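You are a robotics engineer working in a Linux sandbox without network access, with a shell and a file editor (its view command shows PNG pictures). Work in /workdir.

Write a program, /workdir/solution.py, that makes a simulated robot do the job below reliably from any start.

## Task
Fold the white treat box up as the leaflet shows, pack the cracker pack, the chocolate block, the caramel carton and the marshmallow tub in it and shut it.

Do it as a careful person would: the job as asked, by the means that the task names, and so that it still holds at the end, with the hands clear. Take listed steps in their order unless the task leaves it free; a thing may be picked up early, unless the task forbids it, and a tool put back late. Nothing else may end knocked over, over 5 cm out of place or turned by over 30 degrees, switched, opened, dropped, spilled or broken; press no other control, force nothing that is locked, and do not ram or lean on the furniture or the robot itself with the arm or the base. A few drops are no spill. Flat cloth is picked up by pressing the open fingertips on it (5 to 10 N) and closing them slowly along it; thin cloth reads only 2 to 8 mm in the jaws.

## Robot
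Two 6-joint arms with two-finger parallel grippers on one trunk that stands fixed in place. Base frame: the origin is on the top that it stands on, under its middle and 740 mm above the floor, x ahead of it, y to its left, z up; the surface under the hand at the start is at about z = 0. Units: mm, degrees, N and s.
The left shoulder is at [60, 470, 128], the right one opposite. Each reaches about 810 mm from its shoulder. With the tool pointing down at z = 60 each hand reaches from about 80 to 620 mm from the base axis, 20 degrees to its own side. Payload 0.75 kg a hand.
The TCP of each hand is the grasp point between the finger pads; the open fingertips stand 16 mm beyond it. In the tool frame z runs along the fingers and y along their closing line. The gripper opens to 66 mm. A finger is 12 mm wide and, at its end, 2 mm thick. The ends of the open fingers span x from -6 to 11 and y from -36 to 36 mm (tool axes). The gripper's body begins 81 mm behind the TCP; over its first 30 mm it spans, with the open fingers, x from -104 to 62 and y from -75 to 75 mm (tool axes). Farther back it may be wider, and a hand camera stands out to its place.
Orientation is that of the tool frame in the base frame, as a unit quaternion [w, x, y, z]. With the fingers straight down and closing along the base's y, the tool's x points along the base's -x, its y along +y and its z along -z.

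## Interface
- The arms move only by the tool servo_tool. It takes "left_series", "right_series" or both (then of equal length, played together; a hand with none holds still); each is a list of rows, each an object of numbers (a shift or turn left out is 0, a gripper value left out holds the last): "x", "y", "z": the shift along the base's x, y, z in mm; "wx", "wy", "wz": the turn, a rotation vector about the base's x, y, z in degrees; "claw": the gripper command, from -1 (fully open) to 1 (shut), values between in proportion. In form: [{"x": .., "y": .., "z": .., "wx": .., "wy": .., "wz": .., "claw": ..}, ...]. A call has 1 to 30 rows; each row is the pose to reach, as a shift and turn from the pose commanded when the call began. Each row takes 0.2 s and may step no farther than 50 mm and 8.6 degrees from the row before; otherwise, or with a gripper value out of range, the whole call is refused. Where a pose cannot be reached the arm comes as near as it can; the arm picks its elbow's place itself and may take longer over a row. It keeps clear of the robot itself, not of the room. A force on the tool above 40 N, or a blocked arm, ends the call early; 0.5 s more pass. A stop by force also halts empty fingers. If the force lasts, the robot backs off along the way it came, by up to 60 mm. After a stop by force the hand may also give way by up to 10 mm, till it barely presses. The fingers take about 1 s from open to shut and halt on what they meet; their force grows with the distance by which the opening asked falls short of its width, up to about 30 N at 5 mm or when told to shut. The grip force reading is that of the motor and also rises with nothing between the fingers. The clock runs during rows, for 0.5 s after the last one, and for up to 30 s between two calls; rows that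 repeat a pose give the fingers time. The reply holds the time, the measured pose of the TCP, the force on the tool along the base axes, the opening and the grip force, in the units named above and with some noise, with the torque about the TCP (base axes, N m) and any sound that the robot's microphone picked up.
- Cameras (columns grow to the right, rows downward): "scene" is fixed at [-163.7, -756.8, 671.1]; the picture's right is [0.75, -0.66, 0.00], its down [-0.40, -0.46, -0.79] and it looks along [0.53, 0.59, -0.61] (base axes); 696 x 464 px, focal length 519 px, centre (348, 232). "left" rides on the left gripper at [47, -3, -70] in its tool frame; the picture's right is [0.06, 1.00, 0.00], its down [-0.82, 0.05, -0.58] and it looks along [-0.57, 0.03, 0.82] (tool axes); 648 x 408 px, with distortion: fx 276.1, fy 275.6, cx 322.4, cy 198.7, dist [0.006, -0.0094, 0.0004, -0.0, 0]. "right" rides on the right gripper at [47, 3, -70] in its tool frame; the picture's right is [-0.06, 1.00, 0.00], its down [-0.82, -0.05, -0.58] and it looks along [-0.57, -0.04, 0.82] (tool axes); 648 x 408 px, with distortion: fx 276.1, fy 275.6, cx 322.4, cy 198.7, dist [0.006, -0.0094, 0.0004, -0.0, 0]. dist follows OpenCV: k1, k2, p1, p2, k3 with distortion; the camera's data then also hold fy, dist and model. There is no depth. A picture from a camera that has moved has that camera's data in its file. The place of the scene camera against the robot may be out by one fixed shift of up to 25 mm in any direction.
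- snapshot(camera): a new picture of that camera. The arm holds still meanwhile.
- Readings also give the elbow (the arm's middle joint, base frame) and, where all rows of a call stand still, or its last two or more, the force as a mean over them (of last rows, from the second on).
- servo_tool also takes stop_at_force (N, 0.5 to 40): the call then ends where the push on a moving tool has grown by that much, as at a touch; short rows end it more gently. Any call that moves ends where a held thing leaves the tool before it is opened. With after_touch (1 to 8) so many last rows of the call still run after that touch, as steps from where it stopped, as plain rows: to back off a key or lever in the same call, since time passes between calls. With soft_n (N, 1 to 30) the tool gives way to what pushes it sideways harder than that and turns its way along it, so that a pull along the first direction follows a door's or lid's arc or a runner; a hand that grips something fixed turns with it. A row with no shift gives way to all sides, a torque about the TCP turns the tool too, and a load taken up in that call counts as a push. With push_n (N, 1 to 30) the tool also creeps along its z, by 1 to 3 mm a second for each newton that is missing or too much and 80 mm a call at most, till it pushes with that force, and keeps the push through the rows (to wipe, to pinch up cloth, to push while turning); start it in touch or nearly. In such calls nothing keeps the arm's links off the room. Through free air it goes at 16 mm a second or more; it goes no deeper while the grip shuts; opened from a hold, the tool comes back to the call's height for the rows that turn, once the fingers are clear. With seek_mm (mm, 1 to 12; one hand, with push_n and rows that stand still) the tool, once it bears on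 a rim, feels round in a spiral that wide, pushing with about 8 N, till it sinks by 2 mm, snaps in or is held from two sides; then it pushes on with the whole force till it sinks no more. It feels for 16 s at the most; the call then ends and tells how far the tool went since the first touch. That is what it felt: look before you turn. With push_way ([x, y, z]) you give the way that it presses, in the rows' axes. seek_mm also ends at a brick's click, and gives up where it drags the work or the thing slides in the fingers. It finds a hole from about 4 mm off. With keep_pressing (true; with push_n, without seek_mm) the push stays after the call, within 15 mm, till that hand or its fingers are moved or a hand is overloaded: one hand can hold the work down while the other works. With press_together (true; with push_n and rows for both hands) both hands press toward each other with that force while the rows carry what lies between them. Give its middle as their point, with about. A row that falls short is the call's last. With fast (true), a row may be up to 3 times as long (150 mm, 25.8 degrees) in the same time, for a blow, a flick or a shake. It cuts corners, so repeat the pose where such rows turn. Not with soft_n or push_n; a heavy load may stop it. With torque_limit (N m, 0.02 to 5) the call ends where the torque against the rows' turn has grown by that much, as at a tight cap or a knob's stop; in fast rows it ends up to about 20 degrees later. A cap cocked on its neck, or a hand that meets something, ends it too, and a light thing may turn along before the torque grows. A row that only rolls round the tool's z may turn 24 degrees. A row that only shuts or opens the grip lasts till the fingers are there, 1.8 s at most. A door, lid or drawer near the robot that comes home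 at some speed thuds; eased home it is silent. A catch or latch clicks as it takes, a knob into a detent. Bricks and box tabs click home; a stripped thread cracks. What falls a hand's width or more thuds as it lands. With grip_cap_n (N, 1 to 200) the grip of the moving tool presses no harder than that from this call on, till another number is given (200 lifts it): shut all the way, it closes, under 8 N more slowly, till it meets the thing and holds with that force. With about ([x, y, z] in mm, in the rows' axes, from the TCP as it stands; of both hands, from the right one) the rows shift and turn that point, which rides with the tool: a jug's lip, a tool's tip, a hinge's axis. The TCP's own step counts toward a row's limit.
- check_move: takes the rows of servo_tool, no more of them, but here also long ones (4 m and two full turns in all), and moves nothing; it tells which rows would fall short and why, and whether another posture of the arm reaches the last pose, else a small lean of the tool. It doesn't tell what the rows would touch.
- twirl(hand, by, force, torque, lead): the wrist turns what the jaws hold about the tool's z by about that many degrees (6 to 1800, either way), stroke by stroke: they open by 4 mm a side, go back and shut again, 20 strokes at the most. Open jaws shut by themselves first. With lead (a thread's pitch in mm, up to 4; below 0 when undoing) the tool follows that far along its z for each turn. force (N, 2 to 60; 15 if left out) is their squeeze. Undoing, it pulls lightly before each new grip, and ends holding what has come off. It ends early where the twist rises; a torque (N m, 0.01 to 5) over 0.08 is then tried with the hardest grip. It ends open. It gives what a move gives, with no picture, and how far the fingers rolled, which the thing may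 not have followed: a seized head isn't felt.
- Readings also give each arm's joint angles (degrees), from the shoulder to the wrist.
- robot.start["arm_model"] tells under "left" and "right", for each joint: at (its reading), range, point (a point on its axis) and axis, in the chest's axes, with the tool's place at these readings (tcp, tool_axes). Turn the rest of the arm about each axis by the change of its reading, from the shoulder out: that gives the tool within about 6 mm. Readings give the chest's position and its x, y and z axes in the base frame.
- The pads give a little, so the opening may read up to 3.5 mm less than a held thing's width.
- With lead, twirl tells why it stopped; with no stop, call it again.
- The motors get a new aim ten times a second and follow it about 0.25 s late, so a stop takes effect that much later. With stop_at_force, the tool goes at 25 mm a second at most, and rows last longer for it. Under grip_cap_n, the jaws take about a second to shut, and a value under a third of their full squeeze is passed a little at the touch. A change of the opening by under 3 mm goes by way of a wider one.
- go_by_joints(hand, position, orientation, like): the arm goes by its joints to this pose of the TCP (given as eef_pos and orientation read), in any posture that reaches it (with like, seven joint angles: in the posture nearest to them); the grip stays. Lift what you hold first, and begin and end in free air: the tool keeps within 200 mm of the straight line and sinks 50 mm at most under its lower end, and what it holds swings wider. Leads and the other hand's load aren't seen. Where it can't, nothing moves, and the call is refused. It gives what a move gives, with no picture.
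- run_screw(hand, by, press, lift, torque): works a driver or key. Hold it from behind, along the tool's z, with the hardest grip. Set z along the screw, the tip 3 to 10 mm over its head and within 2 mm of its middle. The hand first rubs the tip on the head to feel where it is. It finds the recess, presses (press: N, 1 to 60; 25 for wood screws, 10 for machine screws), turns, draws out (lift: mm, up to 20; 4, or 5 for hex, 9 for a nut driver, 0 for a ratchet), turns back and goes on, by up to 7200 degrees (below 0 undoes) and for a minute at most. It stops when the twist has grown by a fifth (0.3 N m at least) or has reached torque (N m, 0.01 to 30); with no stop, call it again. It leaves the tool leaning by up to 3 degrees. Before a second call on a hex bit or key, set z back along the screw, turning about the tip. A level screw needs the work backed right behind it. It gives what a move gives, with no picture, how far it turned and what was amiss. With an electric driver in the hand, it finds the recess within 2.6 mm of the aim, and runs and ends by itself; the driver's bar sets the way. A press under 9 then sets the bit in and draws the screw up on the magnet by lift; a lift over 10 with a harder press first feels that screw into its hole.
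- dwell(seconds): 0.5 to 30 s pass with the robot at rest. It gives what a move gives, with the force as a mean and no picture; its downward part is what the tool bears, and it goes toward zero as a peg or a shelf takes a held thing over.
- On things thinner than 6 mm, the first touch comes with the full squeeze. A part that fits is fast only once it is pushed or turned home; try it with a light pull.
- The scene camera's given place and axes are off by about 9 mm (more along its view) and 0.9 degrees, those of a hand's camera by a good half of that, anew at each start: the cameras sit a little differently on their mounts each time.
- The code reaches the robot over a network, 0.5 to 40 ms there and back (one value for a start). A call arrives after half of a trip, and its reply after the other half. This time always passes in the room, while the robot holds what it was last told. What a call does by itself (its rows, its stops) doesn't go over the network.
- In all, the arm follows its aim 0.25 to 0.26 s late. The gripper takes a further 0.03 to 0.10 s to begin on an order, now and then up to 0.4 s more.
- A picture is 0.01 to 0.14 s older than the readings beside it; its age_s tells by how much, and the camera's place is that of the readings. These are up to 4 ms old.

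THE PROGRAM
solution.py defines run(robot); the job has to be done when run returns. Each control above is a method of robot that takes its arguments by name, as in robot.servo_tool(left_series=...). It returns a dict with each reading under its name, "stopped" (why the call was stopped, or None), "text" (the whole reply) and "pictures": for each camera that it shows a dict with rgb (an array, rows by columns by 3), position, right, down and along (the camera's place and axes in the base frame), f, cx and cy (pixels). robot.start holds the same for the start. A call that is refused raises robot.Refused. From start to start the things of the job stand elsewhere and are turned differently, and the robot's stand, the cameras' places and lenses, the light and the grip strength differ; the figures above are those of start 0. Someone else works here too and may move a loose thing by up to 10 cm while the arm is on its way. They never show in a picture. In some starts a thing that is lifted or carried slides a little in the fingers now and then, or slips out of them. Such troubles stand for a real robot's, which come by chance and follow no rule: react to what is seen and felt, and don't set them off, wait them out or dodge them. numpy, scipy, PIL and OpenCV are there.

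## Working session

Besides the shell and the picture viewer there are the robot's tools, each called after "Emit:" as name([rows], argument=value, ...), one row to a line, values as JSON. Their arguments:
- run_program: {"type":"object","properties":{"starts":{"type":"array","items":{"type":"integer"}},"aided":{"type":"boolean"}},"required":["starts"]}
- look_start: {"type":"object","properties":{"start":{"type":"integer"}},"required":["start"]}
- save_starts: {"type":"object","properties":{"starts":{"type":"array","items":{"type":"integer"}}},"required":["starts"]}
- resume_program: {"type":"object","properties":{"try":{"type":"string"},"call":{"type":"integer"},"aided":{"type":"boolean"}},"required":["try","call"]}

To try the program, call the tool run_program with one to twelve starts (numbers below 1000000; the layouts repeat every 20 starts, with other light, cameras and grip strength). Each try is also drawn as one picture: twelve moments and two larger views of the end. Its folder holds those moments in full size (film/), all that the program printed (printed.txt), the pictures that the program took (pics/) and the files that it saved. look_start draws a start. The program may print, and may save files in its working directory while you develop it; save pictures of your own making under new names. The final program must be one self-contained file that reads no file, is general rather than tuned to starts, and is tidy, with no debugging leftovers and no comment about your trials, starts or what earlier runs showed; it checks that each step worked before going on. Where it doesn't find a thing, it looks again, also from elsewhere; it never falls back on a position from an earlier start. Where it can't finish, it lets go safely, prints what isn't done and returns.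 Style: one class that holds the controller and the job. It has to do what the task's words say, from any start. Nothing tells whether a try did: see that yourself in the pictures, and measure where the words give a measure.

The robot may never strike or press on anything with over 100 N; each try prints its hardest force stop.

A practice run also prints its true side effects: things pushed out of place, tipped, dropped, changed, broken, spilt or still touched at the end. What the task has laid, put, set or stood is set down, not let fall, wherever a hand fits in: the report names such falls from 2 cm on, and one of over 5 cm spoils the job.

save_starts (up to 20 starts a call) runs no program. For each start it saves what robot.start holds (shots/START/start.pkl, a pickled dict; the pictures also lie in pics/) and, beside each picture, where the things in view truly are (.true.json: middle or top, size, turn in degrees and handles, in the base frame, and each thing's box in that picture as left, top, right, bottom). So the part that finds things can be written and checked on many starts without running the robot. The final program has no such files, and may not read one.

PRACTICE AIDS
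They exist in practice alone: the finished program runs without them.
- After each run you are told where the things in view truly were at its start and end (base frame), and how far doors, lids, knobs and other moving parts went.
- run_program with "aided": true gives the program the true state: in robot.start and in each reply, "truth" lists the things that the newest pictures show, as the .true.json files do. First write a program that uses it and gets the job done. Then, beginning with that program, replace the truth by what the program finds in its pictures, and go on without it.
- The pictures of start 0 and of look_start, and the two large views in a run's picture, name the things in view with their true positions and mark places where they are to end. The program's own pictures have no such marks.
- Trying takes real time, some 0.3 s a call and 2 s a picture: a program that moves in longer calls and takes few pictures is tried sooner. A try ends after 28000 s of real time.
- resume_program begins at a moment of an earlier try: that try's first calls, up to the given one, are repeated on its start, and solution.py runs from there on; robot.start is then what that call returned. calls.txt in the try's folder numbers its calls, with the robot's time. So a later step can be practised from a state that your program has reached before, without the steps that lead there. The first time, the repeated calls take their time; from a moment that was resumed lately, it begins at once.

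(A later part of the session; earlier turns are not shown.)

Emit:
resume_program(try="059_start307", call=233, aided=true)

```text
start 307: the program ran to its end; ended at 815 s after 121 calls; force stops 0; side effects: none; picture: runs/060_start307/film.png
truly, at the start (base frame, mm): white treat box middle [239.0, -193.0, 2.0], turned 167.0 degrees; cracker pack middle [493.0, 166.0, 15.0], turned 114.0 degrees; white treat box inside top [239.0, -195.0, 3.0], turned 167.0 degrees; chocolate block middle [345.0, 208.0, 10.0], turned -172.0 degrees; caramel carton middle [394.0, 36.0, 15.0], turned -178.0 degrees; marshmallow tub middle [220.0, 194.0, 18.0], turned -21.0 degrees; white treat box left front ear middle [379.0, -100.0, 2.0], turned to -0.0 degrees (shut 90.0, open 0.0); white treat box front wall middle [266.0, -76.0, 2.0], turned to -0.0 degrees (shut 90.0, open 0.0); white treat box wall top middle [272.0, -49.0, 2.0], turned to -0.0 degrees (shut 90.0, open 0.0); white treat box left side middle [352.0, -219.0, 2.0], turned to 0.0 degrees (shut 90.0, open 0.0); white treat box inner wall middle [278.0, -23.0, 2.0], turned to 0.0 degrees (shut 90.0, open 0.0); box leaflet middle [584.0, -186.0, 133.0], turned -88.0 degrees; white treat box right front ear middle [154.0, -48.0, 2.0], turned to -0.0 degrees (shut 90.0, open 0.0); white treat box right side middle [126.0, -167.0, 2.0], turned to 0.0 degrees (shut 90.0, open 0.0); white treat box left back ear middle [324.0, -337.0, 2.0], turned to 0.0 degrees (shut 90.0, open 0.0); white treat box back wall middle [212.0, -311.0, 2.0], turned to -0.0 degrees (shut 90.0, open 0.0)
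truly, at the end (base frame, mm): white treat box middle [195.0, -87.0, 2.0], turned 179.0 degrees; cracker pack middle [493.0, 166.0, 15.0], turned 114.0 degrees; white treat box inside top [195.0, -89.0, 3.0], turned 179.0 degrees; chocolate block middle [571.0, 367.0, 10.0], turned -172.0 degrees; caramel carton middle [571.0, 271.0, 15.0], turned -178.0 degrees; marshmallow tub middle [112.0, 218.0, 18.0], turned -21.0 degrees; white treat box left side middle [311.0, -90.0, 2.0], turned to 0.1 degrees (shut 90.0, open 0.0); white treat box left front ear middle [313.0, 33.0, 2.0], turned to 0.1 degrees (shut 90.0, open 0.0); white treat box front wall middle [198.0, 33.0, 2.0], turned to 0.2 degrees (shut 90.0, open 0.0); white treat box back wall middle [193.0, -208.0, 2.0], turned to 0.0 degrees (shut 90.0, open 0.0); white treat box wall top middle [198.0, 61.0, 2.0], turned to -0.1 degrees (shut 90.0, open 0.0); white treat box inner wall middle [199.0, 88.0, 2.0], turned to -0.0 degrees (shut 90.0, open 0.0); white treat box right side middle [80.0, -85.0, 2.0], turned to 0.1 degrees (shut 90.0, open 0.0); palm crown middle [230.0, 390.0, 13.0], turned -90.0 degrees; white treat box left lid wing middle [296.0, -329.0, 2.0], turned to 0.1 degrees (shut 90.0, open 0.0); coconut collar middle [350.0, 390.0, 15.0], turned -90.0 degrees
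truly, parts that move: white treat box left front ear turns from 90 (shut) to 0 (open) degrees: -0 at the start, -0 to 0.2 on the way, 0.1 at the end; white treat box front wall turns from 90 (shut) to 0 (open) degrees: -0 at the start, -0 to 0.2 on the way, 0.2 at the end; white treat box wall top turns from 90 (shut) to 0 (open) degrees: -0 at the start, -0.1 to -0 on the way, -0.1 at the end; white treat box left side turns from 90 (shut) to 0 (open) degrees: 0 at the start, 0 to 12.6 on the way, 0.1 at the end; white treat box inner wall turns from 90 (shut) to 0 (open) degrees: 0 at the start, 0 to 0.1 on the way, -0 at the end; white treat box right front ear turns from 90 (shut) to 0 (open) degrees: -0 at the start, -0 to -0 on the way, 0 at the end; white treat box right side turns from 90 (shut) to 0 (open) degrees: 0 at the start, 0 to 0.1 on the way, 0.1 at the end; white treat box left back ear turns from 90 (shut) to 0 (open) degrees: 0 at the start, 0 to 0.2 on the way, 0.1 at the end
```

```bash
cd /workdir/runs; cat 060*/out.txt
```

```text
246 {'pic': 1} t2.2 w65.1 g11 a0.6 | t0.7 w65.1 g11 a2.6 | t-2.3 w65.1 g11 a6.8 | t-6.4 w64.5 g10 a12.3
255 {'cap': 17, 'press': 25} t2.3 w65.1 g15 a0.4 | t0.7 w65.1 g15 a2.6 | t-2.1 w65.1 g14 a6.4 | t-6.3 w64.5 g15 a12.4
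264 {'cap': 8} t2.3 w65.4 g8 a0.5 | t0.6 w65.4 g8 a2.8 | t-2.2 w65.4 g7 a6.6 | t-6.3 w62.9 g0 a0.1
273 {'pull': 10} t2.3 w64.8 g10 a0.3 | t0.6 w64.8 g11 a2.7 | t-2.3 w64.5 g10 a6.8 | t-6.5 w64.2 g10 a12.6
282 {'pull': -4} t2.2 w64.5 g10 a0.3 | t0.5 w64.5 g10 a2.6 | t-2.8 w64.2 g9 a6.9 | t-6.8 w58.6 g1 a0.1
291 {'pitch': 6} t2.4 w63.2 g9 a0.2 | t1.0 w63.2 g9 a1.9 | t-2.5 w62.9 g12 a6.7 | t-6.3 w62.6 g11 a11.7
300 {'pitch': -6} t2.2 w65.1 g11 a0.3 | t0.6 w65.1 g11 a2.6 | t-2.3 w65.1 g10 a6.5 | t-6.3 w64.8 g9 a12.1
309 {'yaw': 12} t2.4 w64.8 g10 a0.7 | t0.2 w64.8 g10 a3.7 | t-2.3 w64.5 g9 a7.2 | t-6.2 w64.2 g12 a12.1
318 {'yaw': -12} t1.9 w65.1 g11 a0.6 | t0.8 w65.1 g11 a2.3 | t-2.2 w64.8 g11 a6.4 | t-6.3 w57.7 g0 a0.1
327 {'tilt': -3.4} t3.0 w58.3 g6 a0.2 | t0.2 w57.7 g11 a3.4 | t-2.6 w57.7 g11 a6.8 | t-6.6 w57.4 g10 a11.8
336 {'tilt': -1.5} t1.4 w65.1 g11 a1.1 | t0.6 w65.1 g11 a2.2 | t-2.3 w64.8 g10 a6.1 | t-6.6 w56.7 g0 a0.0
345 {'press': 26} t2.5 w65.1 g11 a0.1 | t0.9 w65.1 g12 a2.4 | t-2.2 w64.8 g10 a6.6 | t-6.1 w64.5 g9 a12.0
354 {'press': 12} t2.5 w58.6 g5 a0.6 | t0.5 w53.6 g6 a2.9 | t-2.0 w53.6 g5 a5.9 | t-6.3 w51.1 g0 a0.0
```

```bash
cd /workdir/src; python3 show.py 059_start302 537 539 l; python3 show.py 059_start310 233 235 r; python3 show.py 059_start301 165 169 lr; python3 show.py 059_start314 190 216 lr | cut -c1-190 | awk 'NR%2==0 || /STOP/'
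```

```text
537 L[1.3 169.8 9.9] off[1 1 -1] t-4.0 F[-2 3 0] w65.9 g0 box[246 -71 1]  
538 L[-0.3 168.7 1.8] off[0 8 0] t-2.8 F[-7 16 26] w65.9 g0 box[247 -73 1]  
539 L[-0. 167.1 1.8] off[0 0 0] t-2.5 F[3 -5 2] w63.0 g0 STOP 
233 R[107.9 -2.8 1.9] off[6 -2 0] t1.7 F[9 8 18] w62.4 g11 box[244 -72 0]  
234 R[106.6 -2.6 9.7] off[0 -2 0] t-12.7 F[5 6 20] w61.5 g11  
235 R[105.5 -2.1 16.6] off[0 0 0] t-28.3 F[-2 -5 0] w53.4 g0 box[242 -73 0] STOP 
165 L[5.9 531.4 220.1] off[0 1 0] t0.3 F[-1 0 1] w65.9 g0 R[1.3 -35.5 5.9] off[0 1 1] t-0.5 F[2 3 6] w65.9 g0 box[148 -191 -10]  
166 L[1.5 167. 34.9] off[0 -2 5] t0.2 F[2 -3 3] w65.9 g0 R[1.2 -35.6 6. ] off[0 0 1] t-0.3 F[1 0 3] w65.9 g0  
167 L[0.7 168.3 17.1] off[0 -1 0] t0.0 F[1 -5 -1] w65.9 g0 R[1.2 -35.6 6. ] off[0 0 1] t-0.3 F[1 0 3] w65.9 g0  
168 L[0.7 169.7 5.8] off[0 1 1] t-0.2 F[0 2 9] w65.9 g0 R[1.2 -35.7 6. ] off[0 0 1] t-0.3 F[2 1 2] w65.9 g0  
169 L[-0.1 171.1 6. ] off[0 0 0] t-0.1 F[-3 10 -1] w65.9 g0 R[0.8 -34.9 5.8] off[0 0 0] t-0.2 F[1 6 -2] w65.9 g0 box[150 -188 -10] STOP 
193 L[-324.5 382.7 220.7] off[1 0 1] t0.2 F[-1 0 0] w65.5 g0 R[1.6 150.3 15.6] off[1 0 -1] t0.1 F[2 2 -2] w66.1 g0  
195 L[-200.7 384.3 220.6] off[1 0 1] t0.2 F[0 0 0] w65.5 g0 R[0.3 149.3 5.8] off[17 0 1] t-0.2 F[0 -11 10] w65.8 g0 box[262 -104 -26]  
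197 L[-187.4 386.9 220.6] off[1 0 1] t0.2 F[0 0 0] w65.5 g0 R[0.7 149.3 6.2] off[8 1 2] t-0.2 F[6 10 2] w65.8 g0 box[256 -100 -25]  
199 L[-187.7 387. 220.6] off[1 0 1] t0.2 F[0 0 0] w65.5 g0 R[-51.4 -26.6 140.4] off[1 -1 0] t-0.1 F[0 0 0] w66.1 g0  
203 L[-187.7 387. 220.5] off[1 0 0] t0.2 F[0 0 0] w65.5 g0 R[2.4 32.4 76.3] off[-1 -1 1] t-0.1 F[-2 -4 -3] w66.1 g0  
207 L[-187.1 387.3 220.5] off[1 0 0] t0.2 F[0 1 0] w65.5 g0 R[-1.6 -165.8 16.3] off[0 -1 0] t0.1 F[2 2 -4] w66.1 g0  
209 L[-1.4 12.7 37.5] off[-1 -2 8] t0.6 F[0 1 2] w65.5 g0 R[-1. -164.3 5.8] off[0 1 1] t-0.2 F[-3 -5 19] w65.8 g0  
211 L[-0.2 16.6 6.3] off[0 2 1] t-0.3 F[-7 14 7] w65.8 g0 R[-1. -164.3 5.8] off[0 1 1] t-0.2 F[-2 -4 19] w65.8 g0  
212 L[-3.8 18.1 8.1] off[0 0 0] t-0.0 F[-6 12 -1] w65.5 g0 R[-1.8 -167.1 6.4] off[0 0 0] t0.7 F[0 -1 3] w65.8 g0 box[267 -84 -18] STOP 
213 L[-3.3 17.7 8.6] off[1 0 1] t-0.1 F[-6 13 0] w65.5 g0 R[-1.8 -167. 6.4] off[0 0 0] t0.7 F[1 0 2] w65.8 g0  
215 L[-2.1 18.6 93.5] off[2 1 -6] t-0.4 F[0 0 -3] w65.5 g0 R[-1.9 -166.9 6.5] off[0 0 0] t0.7 F[0 0 2] w65.8 g0  
```

```bash
cd /workdir/src; python3 mkdata.py ../runs/059* >/dev/null; python3 - <<'EOF'
from cases import *
for s in ('314','305','302'):
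    print(s,*['%d%s'%(c['n'],wrap(c['tbox'],vec(9999,9999,360)).round().astype(int)) for c in cases('059_start'+s)[:9]])
EOF
python3 show.py 059_start314 228 232 lr | cut -c1-190;  python3 show.py 059_start314 268 272 lr | cut -c1-190; python3 show.py 059_start305 166 168 lr | cut -c1-190
```

```text
314 191[ 297 -170  -35] 205[ 256 -100  -25] 224[267 -84 -18] 243[269 -79 -14] 262[271 -73 -11] 281[268 -73  -9] 300[269 -71  -7] 319[270 -71  -7]
305 140[ 262 -136   25] 159[252 -78   8] 178[248 -76   6] 197[247 -77   5] 216[246 -77   4] 253[246 -77   4] 267[244 -77   4] 282[237 -80   4] 299[231 -82   4]
302 179[ 232 -216   24] 199[251 -86   5] 218[249 -80   4] 255[250 -80   4] 274[235 -75   1] 288[233 -76   1] 303[228 -77   1] 320[221 -80   1] 336[220 -80   1]
228 L[-0.9 14.1 31.8] off[0 -1 2] t0.1 F[1 -2 2] w65.5 g0 R[-0.7 -163.5 6. ] off[1 1 1] t-0.2 F[-1 0 8] w65.8 g0 box[267 -84 -18]  
229 L[-1.2 14.9 14.1] off[0 0 -3] t-0.0 F[-2 5 -1] w65.5 g0 R[-0.7 -163.5 6. ] off[1 1 1] t-0.2 F[0 0 7] w65.8 g0  
230 L[0.1 14.9 6.2] off[1 0 1] t-0.1 F[-4 8 6] w65.8 g1 R[-0.7 -163.5 6. ] off[1 1 1] t-0.2 F[-1 0 7] w65.8 g0  
231 L[-8.2 21.2 6.3] off[15 9 1] t-0.1 F[0 10 7] w64.8 g0 R[17. -159.4 6.2] off[-4 3 2] t0.3 F[-3 2 6] w65.1 g0 box[270 -77 -14]  
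232 L[-19.8 13.3 6.7] off[3 0 2] t0.0 F[-2 4 0] w65.5 g0 R[19.5 -159.4 6.3] off[-1 2 2] t0.1 F[-2 1 3] w65.8 g0  
268 L[0.4 15.6 6.2] off[1 0 1] t-0.1 F[-3 5 9] w65.8 g1 R[-2.5 -164.7 5.9] off[-1 0 1] t-0.1 F[0 0 3] w65.8 g0 box[271 -73 -11]  
269 L[-7.8 16.1 6.5] off[15 8 2] t0.2 F[2 7 9] w64.8 g0 R[2. -169.5 6.5] off[-3 1 2] t0.2 F[0 -1 3] w66.1 g0 box[271 -71 -9]  
270 L[-19.3 9.1 7. ] off[0 -1 2] t0.1 F[-4 8 1] w65.5 g0 R[6.6 -168.5 6.5] off[0 0 2] t-0.0 F[-1 0 4] w66.1 g0 box[268 -73 -9]  
271 L[-20.1 9.8 95.8] off[0 0 -4] t-0.3 F[3 -8 -1] w65.5 g0 R[6.6 -168.7 6.4] off[0 0 2] t0.0 F[0 0 3] w66.1 g0  
272 L[-20. 9.9 96. ] off[0 0 -4] t-0.3 F[3 -8 0] w65.5 g0 R[6.5 -168.6 6.5] off[0 0 2] t0.0 F[0 0 -4] w66.1 g0  
166 L[-0.9 17.1 6. ] off[-4 0 1] t-0.3 F[0 -2 11] w65.6 g0 R[-12.9 -166.2 5.9] off[4 -4 1] t-0.5 F[4 -2 7] w65.5 g0 box[249 -77 6]  
167 L[0.5 14.7 6.7] off[-2 -2 2] t0.0 F[0 -1 0] w66.0 g0 R[-13.7 -166.1 5.9] off[3 -4 1] t-0.4 F[0 -4 7] w65.5 g0  
168 L[1.8 16.3 97.5] off[-1 0 -3] t-0.1 F[-2 3 -3] w66.0 g0 R[-13.8 -165.9 5.9] off[3 -4 1] t-0.4 F[0 -4 7] w65.5 g0  
```

```bash
cd /workdir/src; python3 - <<'EOF'
from ed import *
sub('x4.py','jaw=1.5,settle=0,grip_cap_n=cap)','jaw=1.5,settle=0,grip_cap_n=12)')
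sub('x4.py','close=56,steps=(0,3,7)','close=58,steps=(8,11,13),turn=4')
sub('x4.py','j.move(hand,at(a,span,inset,press,span-8,pull=pull),settle=0)','j.move(hand,*[at(-.5,span,inset,press,span-8,pull=pull)]*(a==steps[0]),at(a,span,inset,press,span-8-a/5,pull=pull),settle=0,turn=turn,grip_cap_n=cap,slippery=True)')
sub('x4.py',"'t%.1f w%.1f g%.0f a%.1f'%(np.degrees(np.arcsin(j.pose(hand)[1][2,1])),","'F%.0f w%.1f g%.0f a%.0f'%(norm(np.array(j.reading[hand+'_force'])),")
sub('x4.py','(0,press))','(0,18))'); sub('x4.py','at(tilt,OPEN,inset,press),at(tilt,OPEN,inset,press,close)','at(tilt,OPEN,inset,18),at(tilt,OPEN,inset,18,close)')
EOF
cat > x5.py <<'EOF'
def experiment(j):
    for k in [dict(),dict(pull=9),dict(cap=17),dict(cap=17,pull=9),dict(cap=17,pull=9,pitch=8),dict(cap=17,pull=9,pitch=-8),dict(cap=17,pull=9,yaw=15),dict(cap=17,pull=14),dict(cap=25,pull=9,press=24)]:
        j.say(k,trial(j,'far side',ACROSS[RIGHT],**k))
EOF
./mk.sh state.py x4.py x5.py
```

```text
(no output)
```

Emit:
resume_program(try="059_start307", call=233, aided=true)

```text
start 307: the program ran to its end; ended at 667 s after 81 calls; force stops 0; side effects: none; picture: runs/061_start307/film.png
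truly, at the start (base frame, mm): white treat box middle [239.0, -193.0, 2.0], turned 167.0 degrees; cracker pack middle [493.0, 166.0, 15.0], turned 114.0 degrees; white treat box inside top [239.0, -195.0, 3.0], turned 167.0 degrees; chocolate block middle [345.0, 208.0, 10.0], turned -172.0 degrees; caramel carton middle [394.0, 36.0, 15.0], turned -178.0 degrees; marshmallow tub middle [220.0, 194.0, 18.0], turned -21.0 degrees; white treat box left front ear middle [379.0, -100.0, 2.0], turned to -0.0 degrees (shut 90.0, open 0.0); white treat box front wall middle [266.0, -76.0, 2.0], turned to -0.0 degrees (shut 90.0, open 0.0); white treat box wall top middle [272.0, -49.0, 2.0], turned to -0.0 degrees (shut 90.0, open 0.0); white treat box left side middle [352.0, -219.0, 2.0], turned to 0.0 degrees (shut 90.0, open 0.0); white treat box inner wall middle [278.0, -23.0, 2.0], turned to 0.0 degrees (shut 90.0, open 0.0); box leaflet middle [584.0, -186.0, 133.0], turned -88.0 degrees; white treat box right front ear middle [154.0, -48.0, 2.0], turned to -0.0 degrees (shut 90.0, open 0.0); white treat box right side middle [126.0, -167.0, 2.0], turned to 0.0 degrees (shut 90.0, open 0.0); white treat box left back ear middle [324.0, -337.0, 2.0], turned to 0.0 degrees (shut 90.0, open 0.0); white treat box back wall middle [212.0, -311.0, 2.0], turned to -0.0 degrees (shut 90.0, open 0.0)
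truly, at the end (base frame, mm): white treat box middle [186.0, -84.0, 2.0], turned 179.0 degrees; cracker pack middle [493.0, 166.0, 15.0], turned 114.0 degrees; white treat box inside top [186.0, -86.0, 3.0], turned 179.0 degrees; chocolate block middle [571.0, 367.0, 10.0], turned -172.0 degrees; caramel carton middle [571.0, 271.0, 15.0], turned -178.0 degrees; marshmallow tub middle [112.0, 218.0, 18.0], turned -21.0 degrees; white treat box left side middle [302.0, -86.0, 5.0], turned to 8.2 degrees (shut 90.0, open 0.0); white treat box left back ear middle [300.0, -206.0, 5.0], turned to 0.2 degrees (shut 90.0, open 0.0); white treat box left front ear middle [303.0, 36.0, 5.0], turned to 0.2 degrees (shut 90.0, open 0.0); white treat box back wall middle [185.0, -205.0, 2.0], turned to 0.1 degrees (shut 90.0, open 0.0); white treat box front wall middle [188.0, 36.0, 2.0], turned to 0.4 degrees (shut 90.0, open 0.0); white treat box wall top middle [188.0, 64.0, 2.0], turned to -0.1 degrees (shut 90.0, open 0.0); white treat box inner wall middle [188.0, 91.0, 2.0], turned to -0.0 degrees (shut 90.0, open 0.0); white treat box right side middle [70.0, -83.0, 2.0], turned to 0.2 degrees (shut 90.0, open 0.0); palm crown middle [230.0, 390.0, 13.0], turned -90.0 degrees; white treat box left lid wing middle [289.0, -325.0, 2.0], turned to 0.1 degrees (shut 90.0, open 0.0)
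truly, parts that move: white treat box left front ear turns from 90 (shut) to 0 (open) degrees: -0 at the start, -0 to 0.2 on the way, 0.2 at the end; white treat box front wall turns from 90 (shut) to 0 (open) degrees: -0 at the start, -0 to 0.5 on the way, 0.4 at the end; white treat box wall top turns from 90 (shut) to 0 (open) degrees: -0 at the start, -0.1 to -0 on the way, -0.1 at the end; white treat box left side turns from 90 (shut) to 0 (open) degrees: 0 at the start, -0.1 to 26.4 on the way, 8.2 at the end; white treat box inner wall turns from 90 (shut) to 0 (open) degrees: 0 at the start, 0 to 0 on the way, -0 at the end; white treat box right front ear turns from 90 (shut) to 0 (open) degrees: -0 at the start, -0 to -0 on the way, -0 at the end; white treat box right side turns from 90 (shut) to 0 (open) degrees: 0 at the start, 0 to 0.2 on the way, 0.2 at the end; white treat box left back ear turns from 90 (shut) to 0 (open) degrees: 0 at the start, 0 to 0.3 on the way, 0.2 at the end
```

```bash
cd /workdir/runs; cat 061*/out.txt
```

```text
242 {} F15 w64.8 g12 a1 | F19 w55.2 g0 a0 | F19 w55.2 g0 a0 | F18 w53.3 g0 a0
251 {'pull': 9} F13 w63.5 g11 a0 | F21 w62.9 g10 a14 | F19 w55.8 g0 a0 | F16 w52.1 g0 a0
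260 {'cap': 17} F15 w65.4 g11 a0 | F19 w56.4 g0 a0 | F19 w54.9 g0 a0 | F19 w54.9 g0 a0
269 {'cap': 17, 'pull': 9} F14 w64.8 g10 a0 | F19 w59.2 g12 a12 | F21 w58.9 g10 a16 | F19 w58.6 g10 a19
278 {'cap': 17, 'pull': 9, 'pitch': 8} F17 w63.9 g11 a3 | F20 w57.7 g7 a16 | F21 w57.4 g11 a20 | F21 w57.4 g12 a22
287 {'cap': 17, 'pull': 9, 'pitch': -8} F16 w61.1 g7 a6 | F19 w54.2 g8 a18 | F19 w53.9 g7 a22 | F19 w53.9 g7 a23
296 {'cap': 17, 'pull': 9, 'yaw': 15} F14 w63.9 g10 a6 | F20 w57.0 g8 a18 | F20 w56.7 g7 a22 | F21 w56.7 g6 a24
305 {'cap': 17, 'pull': 14} F16 w65.1 g11 a7 | F20 w58.9 g10 a20 | F22 w58.6 g9 a23 | F23 w58.3 g8 a26
314 {'cap': 25, 'pull': 9, 'press': 24} F14 w65.1 g11 a8 | F26 w57.4 g6 a15 | F27 w57.0 g6 a18 | F28 w57.0 g9 a21
```

```bash
cd /workdir/src; cat > fw.py <<'EOF'
from load import *
for a in sys.argv[1:]:
    d,n0,n1=a.split(':'); L=pickle.load(open(glob.glob(f'/workdir/runs/{d}*')[0]+'/log.pkl','rb')); o=[]
    for l in L:
        if int(n0)<=l['n']<=int(n1) and l['tag']=='move' and l['tang']['front wall']>60:
            J=job(l); J.reading=l; b=l['tbox']+J.shift; p,T=J.pose(LEFT); f=(p-T[:,1]*l['left_grip_width']/2-placed(b,NO_FORCE))@rot(z=b[2]); t=l['tang']
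            o.append('%d:%.0f/%.0f/%.0f(%.0f,%.0f)F%.0f,%.0f'%(l['n'],t['front wall'],t['wall top'],t['inner wall'],f[1],f[2],*l['left_force'][1:]))
    print(d,*o)
EOF
python3 fw.py 059_start300:594:668 059_start305:549:588 059_start301:564:604 059_start302:563:604 059_start310:520:581
```

```text
059_start300 607:70/17/32(46,127)F11,-0 609:89/12/23(87,73)F10,3 610:92/24/41(78,63)F7,7 611:92/43/46(74,55)F5,9 612:81/24/24(93,71)F2,-2 613:88/36/35(78,63)F7,2 614:87/49/44(77,56)F6,5 615:91/48/48(73,53)F9,12 616:88/45/87(74,39)F4,6 617:88/45/96(74,34)F4,10 618:89/47/103(75,28)F5,6 619:89/47/106(73,21)F10,3 620:90/51/114(80,16)F-1,14 621:88/42/109(70,4)F-7,-0 622:90/32/126(76,4)F-16,-6 623:90/33/128(76,4)F-20,-11 624:88/34/114(69,4)F2,0 625:90/32/128(77,3)F-7,-6 626:90/32/130(77,4)F-20,-10 627:79/7/97(66,3)F-8,3 628:77/6/99(68,3)F-16,-6 629:61/12/101(73,6)F-8,-10 630:73/9/100(72,3)F9,1 631:72/9/99(72,3)F-5,-5 649:90/23/76(46,79)F0,-0 650:80/23/106(70,39)F-3,8 651:82/21/109(70,37)F2,11 652:89/36/118(72,16)F-16,0 653:90/40/126(80,11)F-3,9 654:88/36/118(72,4)F6,-2 655:90/30/130(77,3)F-4,-1 656:90/31/131(77,6)F-14,-2 657:90/30/130(77,3)F6,-1 658:90/30/131(77,4)F-4,0 659:90/31/132(77,7)F-4,-4 660:90/29/131(77,4)F13,-2 661:90/29/131(77,4)F-0,0 662:90/31/132(77,7)F-6,-2 663:90/28/132(77,4)F2,0 664:90/28/132(78,4)F-4,-0 665:91/30/133(77,6)F-12,-2 666:91/29/134(78,8)F6,-3 667:91/30/134(74,57)F2,-0 668:91/30/134(75,54)F7,-2
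059_start305 562:76/11/23(48,126)F9,1 564:91/10/19(89,73)F9,3 565:92/24/34(78,65)F5,9 566:92/46/37(73,56)F3,11 567:82/27/19(92,71)F2,-0 568:84/44/29(81,63)F6,4 569:87/52/33(77,58)F5,7 570:91/55/38(73,53)F6,10 571:91/50/76(74,42)F4,11 572:91/50/90(74,35)F2,11 573:88/54/100(76,27)F6,6 574:89/53/102(74,21)F9,3 575:89/55/111(79,11)F-3,6 576:88/48/105(71,3)F1,-2 577:90/34/124(76,3)F-14,-2 578:90/34/126(76,4)F-12,-7 579:88/35/112(69,3)F-4,1 580:90/34/126(76,3)F-18,-2 581:90/34/128(76,4)F-12,-13 582:79/11/95(65,3)F-5,2 583:77/11/97(67,3)F-5,-6 584:62/14/100(72,6)F-2,-12 585:78/10/98(67,3)F-2,3 586:77/10/99(68,3)F-5,-8 587:62/13/100(73,6)F-11,-9
059_start301 577:74/30/11(44,127)F13,-3 579:89/24/8(86,75)F8,3 580:91/46/16(76,64)F4,6 581:91/58/23(73,57)F6,10 582:82/32/9(90,75)F-1,0 583:85/51/14(80,65)F7,4 584:88/63/18(75,58)F7,5 585:89/76/19(72,51)F8,6 586:89/98/21(73,41)F6,6 587:89/98/41(75,33)F6,8 588:89/97/52(76,28)F10,3 589:88/97/49(72,24)F12,3 590:89/97/62(77,18)F4,15 591:89/96/58(69,7)F5,-1 592:90/70/110(89,8)F0,0 593:90/77/102(81,8)F3,-3 594:90/81/98(79,101)F-1,-2 595:90/81/98(78,102)F0,-3 596:90/81/98(78,102)F-0,-3 597:90/81/98(78,103)F-1,-2 598:90/81/98(123,180)F-3,1 600:90/81/98(14,181)F1,-0 602:90/81/98(67,111)F-11,1
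059_start302 576:76/15/17(46,129)F12,-1 578:90/12/13(90,75)F9,4 579:92/30/25(78,66)F7,8 580:92/50/28(73,57)F11,11 581:82/28/13(91,75)F-2,-0 582:87/43/18(81,66)F8,4 583:88/54/22(76,60)F6,6 584:91/65/25(72,53)F1,7 585:88/97/27(76,40)F6,5 586:88/98/42(76,33)F7,8 587:88/97/53(76,27)F8,5 588:88/97/50(72,25)F9,2 589:89/97/61(77,19)F1,17 590:89/97/58(69,7)F-0,-0 591:90/70/106(86,8)F0,-3 592:90/71/108(87,9)F-18,-4 593:90/77/102(81,11)F-3,-2 594:90/78/101(81,104)F-4,-1 595:90/78/101(81,104)F-1,-2 596:90/78/101(81,104)F0,-2 597:90/78/101(81,105)F-0,-2 598:90/78/101(125,179)F1,-2 600:90/78/101(14,182)F8,-4 602:90/78/101(70,116)F-4,-0
059_start310 533:76/22/13(46,126)F11,-0 535:91/16/9(89,72)F8,3 536:93/36/18(79,64)F7,8 537:93/59/18(75,56)F8,11 538:81/35/9(92,71)F-1,1 539:89/49/12(81,62)F4,5 540:92/54/19(77,58)F11,10 541:91/52/38(75,54)F10,16 542:91/52/45(73,52)F12,19 543:88/88/70(79,26)F5,4 544:89/90/72(79,22)F6,2 545:88/89/66(74,20)F9,2 546:89/91/70(77,16)F-3,17 547:89/90/68(71,3)F3,-1 548:90/70/110(89,3)F-11,1 549:90/70/109(81,5)F-3,-2 550:90/70/109(80,98)F1,-3 551:90/70/109(80,98)F1,-2 565:89/47/60(47,79)F6,-1 566:88/62/100(78,20)F9,0 567:89/73/93(78,12)F-3,6 568:88/71/88(73,4)F4,-1 569:90/71/109(89,3)F-4,0 570:90/72/107(83,5)F2,-3 571:90/72/107(82,100)F-2,-2 572:90/72/107(82,100)F-2,-1 573:90/72/107(82,101)F-2,-1 574:90/72/107(82,101)F-1,-1 575:90/72/107(128,175)F-3,1 577:90/72/107(19,177)F10,-4 579:90/72/107(74,108)F3,-3
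```

```bash
cd /workdir/src; cat > x6.py <<'EOF'
def tell(j,tag):
    r=j.robot; p,T=j.pose(LEFT); f=(p-T[:,1]*j.opening(LEFT)/2-placed(j.box,NO_FORCE))@rot(z=j.box[2])
    print('%s %.0f/%.0f/%.0f(%.0f,%.0f)F%.0f,%.0f s%.0f e%.0f'%(tag,r.ang('front wall'),r.ang('wall top'),r.ang('inner wall'),f[1],f[2],*j.reading['left_force'][1:],r.ang('far side'),r.ang('far front ear')),end='; ',file=r.out,flush=True)
def experiment(j):
    R=16
    for leg in ([(91,16),(91,25),(91,34)],[(91,43),(91,52),(91,60)],[(86,68),(80,76)],[(74,86),(68,96)],[(64,104),(60,110)]):
        j.move(LEFT,*(j.over_front(a,b,R,20,np.interp(b,(30,70),(6,0))) for a,b in leg),settle=0,slippery=True); tell(j,leg[-1])
    j.move(LEFT,j.over_front(60,70,R),j.over_front(55,20),step=7); tell(j,'rel')
    j.move(LEFT,*(j.over_front(a,30,18,push=4) for a in range(60,93,6)),settle=0); tell(j,'up')
    for b in range(34,156,18): j.roll_front(np.r_[b:b+18:6]); tell(j,b+12)
    j.pinch_front(); tell(j,'pinch'); j.let_go(); tell(j,'end')
EOF
python3 st.py 059_start300 609; ./mk.sh state.py x6.py
```

```text
(no output)
```

Emit:
resume_program(try="059_start300", call=609, aided=true)

```text
start 300: the program ran to its end; ended at 1148 s after 6 calls; force stops 0; side effects: treat box is still touched; treat box inner is still touched; picture: runs/062_start300/film.png
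truly, at the start (base frame, mm): white treat box middle [325.0, -200.0, 2.0], turned -178.0 degrees; cracker pack middle [333.0, 206.0, 15.0], turned -112.0 degrees; white treat box inside top [325.0, -202.0, 3.0], turned -178.0 degrees; chocolate block middle [180.0, 76.0, 10.0], turned -125.0 degrees; caramel carton middle [356.0, 88.0, 15.0], turned 95.0 degrees; marshmallow tub middle [500.0, 114.0, 18.0], turned -9.0 degrees; white treat box inner wall middle [319.0, -25.0, 2.0], turned to 0.0 degrees (shut 90.0, open 0.0); white treat box front wall middle [321.0, -79.0, 2.0], turned to -0.0 degrees (shut 90.0, open 0.0); white treat box right side middle [209.0, -204.0, 2.0], turned to 0.0 degrees (shut 90.0, open 0.0); white treat box wall top middle [320.0, -52.0, 2.0], turned to -0.0 degrees (shut 90.0, open 0.0); white treat box left side middle [440.0, -196.0, 2.0], turned to 0.0 degrees (shut 90.0, open 0.0); white treat box right front ear middle [205.0, -81.0, 2.0], turned to -0.0 degrees (shut 90.0, open 0.0); white treat box back wall middle [328.0, -321.0, 2.0], turned to -0.0 degrees (shut 90.0, open 0.0); coconut collar middle [350.0, 340.0, 15.0], turned -90.0 degrees; white treat box left front ear middle [436.0, -74.0, 2.0], turned to -0.0 degrees (shut 90.0, open 0.0); white treat box right back ear middle [213.0, -324.0, 2.0], turned to 0.0 degrees (shut 90.0, open 0.0)
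truly, at the end (base frame, mm): white treat box middle [254.0, -74.0, 2.0], turned -178.0 degrees; cracker pack middle [103.0, 220.0, 15.0], turned -112.0 degrees; white treat box inside top [255.0, -76.0, 3.0], turned -178.0 degrees; chocolate block middle [18.0, 277.0, 10.0], turned -124.0 degrees; caramel carton middle [571.0, 259.0, 15.0], turned 95.0 degrees; marshmallow tub middle [500.0, 114.0, 18.0], turned -9.0 degrees; white treat box inner wall middle [251.0, 33.0, 61.0], turned to 60.6 degrees (shut 90.0, open 0.0); white treat box wall top middle [250.0, 51.0, 44.0], turned to 28.7 degrees (shut 90.0, open 0.0); white treat box front wall middle [251.0, 36.0, 21.0], turned to 53.6 degrees (shut 90.0, open 0.0); white treat box left front ear middle [315.0, 21.0, 28.0], turned to 89.0 degrees (shut 90.0, open 0.0); white treat box back wall middle [259.0, -195.0, 2.0], turned to 0.0 degrees (shut 90.0, open 0.0); white treat box right front ear middle [187.0, 17.0, 28.0], turned to 89.0 degrees (shut 90.0, open 0.0); white treat box right side middle [161.0, -78.0, 26.0], turned to 84.8 degrees (shut 90.0, open 0.0); white treat box left side middle [348.0, -71.0, 26.0], turned to 85.4 degrees (shut 90.0, open 0.0); white treat box left back ear middle [357.0, -191.0, 25.0], turned to -11.5 degrees (shut 90.0, open 0.0); white treat box right back ear middle [158.0, -197.0, 25.0], turned to -15.1 degrees (shut 90.0, open 0.0)
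truly, parts that move: white treat box inner wall turns from 90 (shut) to 0 (open) degrees: 0 at the start, 0 to 106.7 on the way, 60.6 at the end; white treat box front wall turns from 90 (shut) to 0 (open) degrees: -0 at the start, -0.2 to 91 on the way, 53.6 at the end; white treat box right side turns from 90 (shut) to 0 (open) degrees: 0 at the start, 0 to 150.5 on the way, 84.8 at the end; white treat box wall top turns from 90 (shut) to 0 (open) degrees: -0 at the start, -0.1 to 56.4 on the way, 28.7 at the end; white treat box left side turns from 90 (shut) to 0 (open) degrees: 0 at the start, 0 to 149.4 on the way, 85.4 at the end; white treat box right front ear turns from 90 (shut) to 0 (open) degrees: -0 at the start, -33 to 172 on the way, 89 at the end; white treat box back wall turns from 90 (shut) to 0 (open) degrees: -0 at the start, -0.1 to 0.5 on the way, 0 at the end; white treat box left front ear turns from 90 (shut) to 0 (open) degrees: -0 at the start, -30 to 172 on the way, 89 at the end
```

```bash
cd /workdir/runs; cat 062*/out.txt
```

```text
(91, 34) 91/26/43(78,62)F4,9 s82 e94; (91, 60) 89/50/47(76,54)F1,10 s83 e96; (80, 76) 84/56/60(83,50)F-2,6 s85 e89; (68, 96) 88/53/97(88,47)F-7,8 s86 e89; (60, 110) 89/53/107(90,46)F-6,10 s87 e90; 615 ! row 8 (left hand): left the tool  LS85 RS85 LFE89 RFE89 FW54 WT29 IW61
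615 Traceback (most recent call last):
  File "solution.py", line 1451, in run
    try: experiment(j)
  File "solution.py", line 1462, in experiment
    j.move(LEFT,j.over_front(60,70,R),j.over_front(55,20),step=7); tell(j,'rel')
  File "solution.py", line 318, in move
    self.move_both({hand: waypoints}, **options)
  File "solution.py", line 1405, in move_both
    try: super().move_both(ways,**k)
  File "solution.py", line 313, in move_both
    raise InterruptedError(stop)
InterruptedError: stopped in row 8 (left hand): the held thing left the tool; the commanded pose is now the measured one
```

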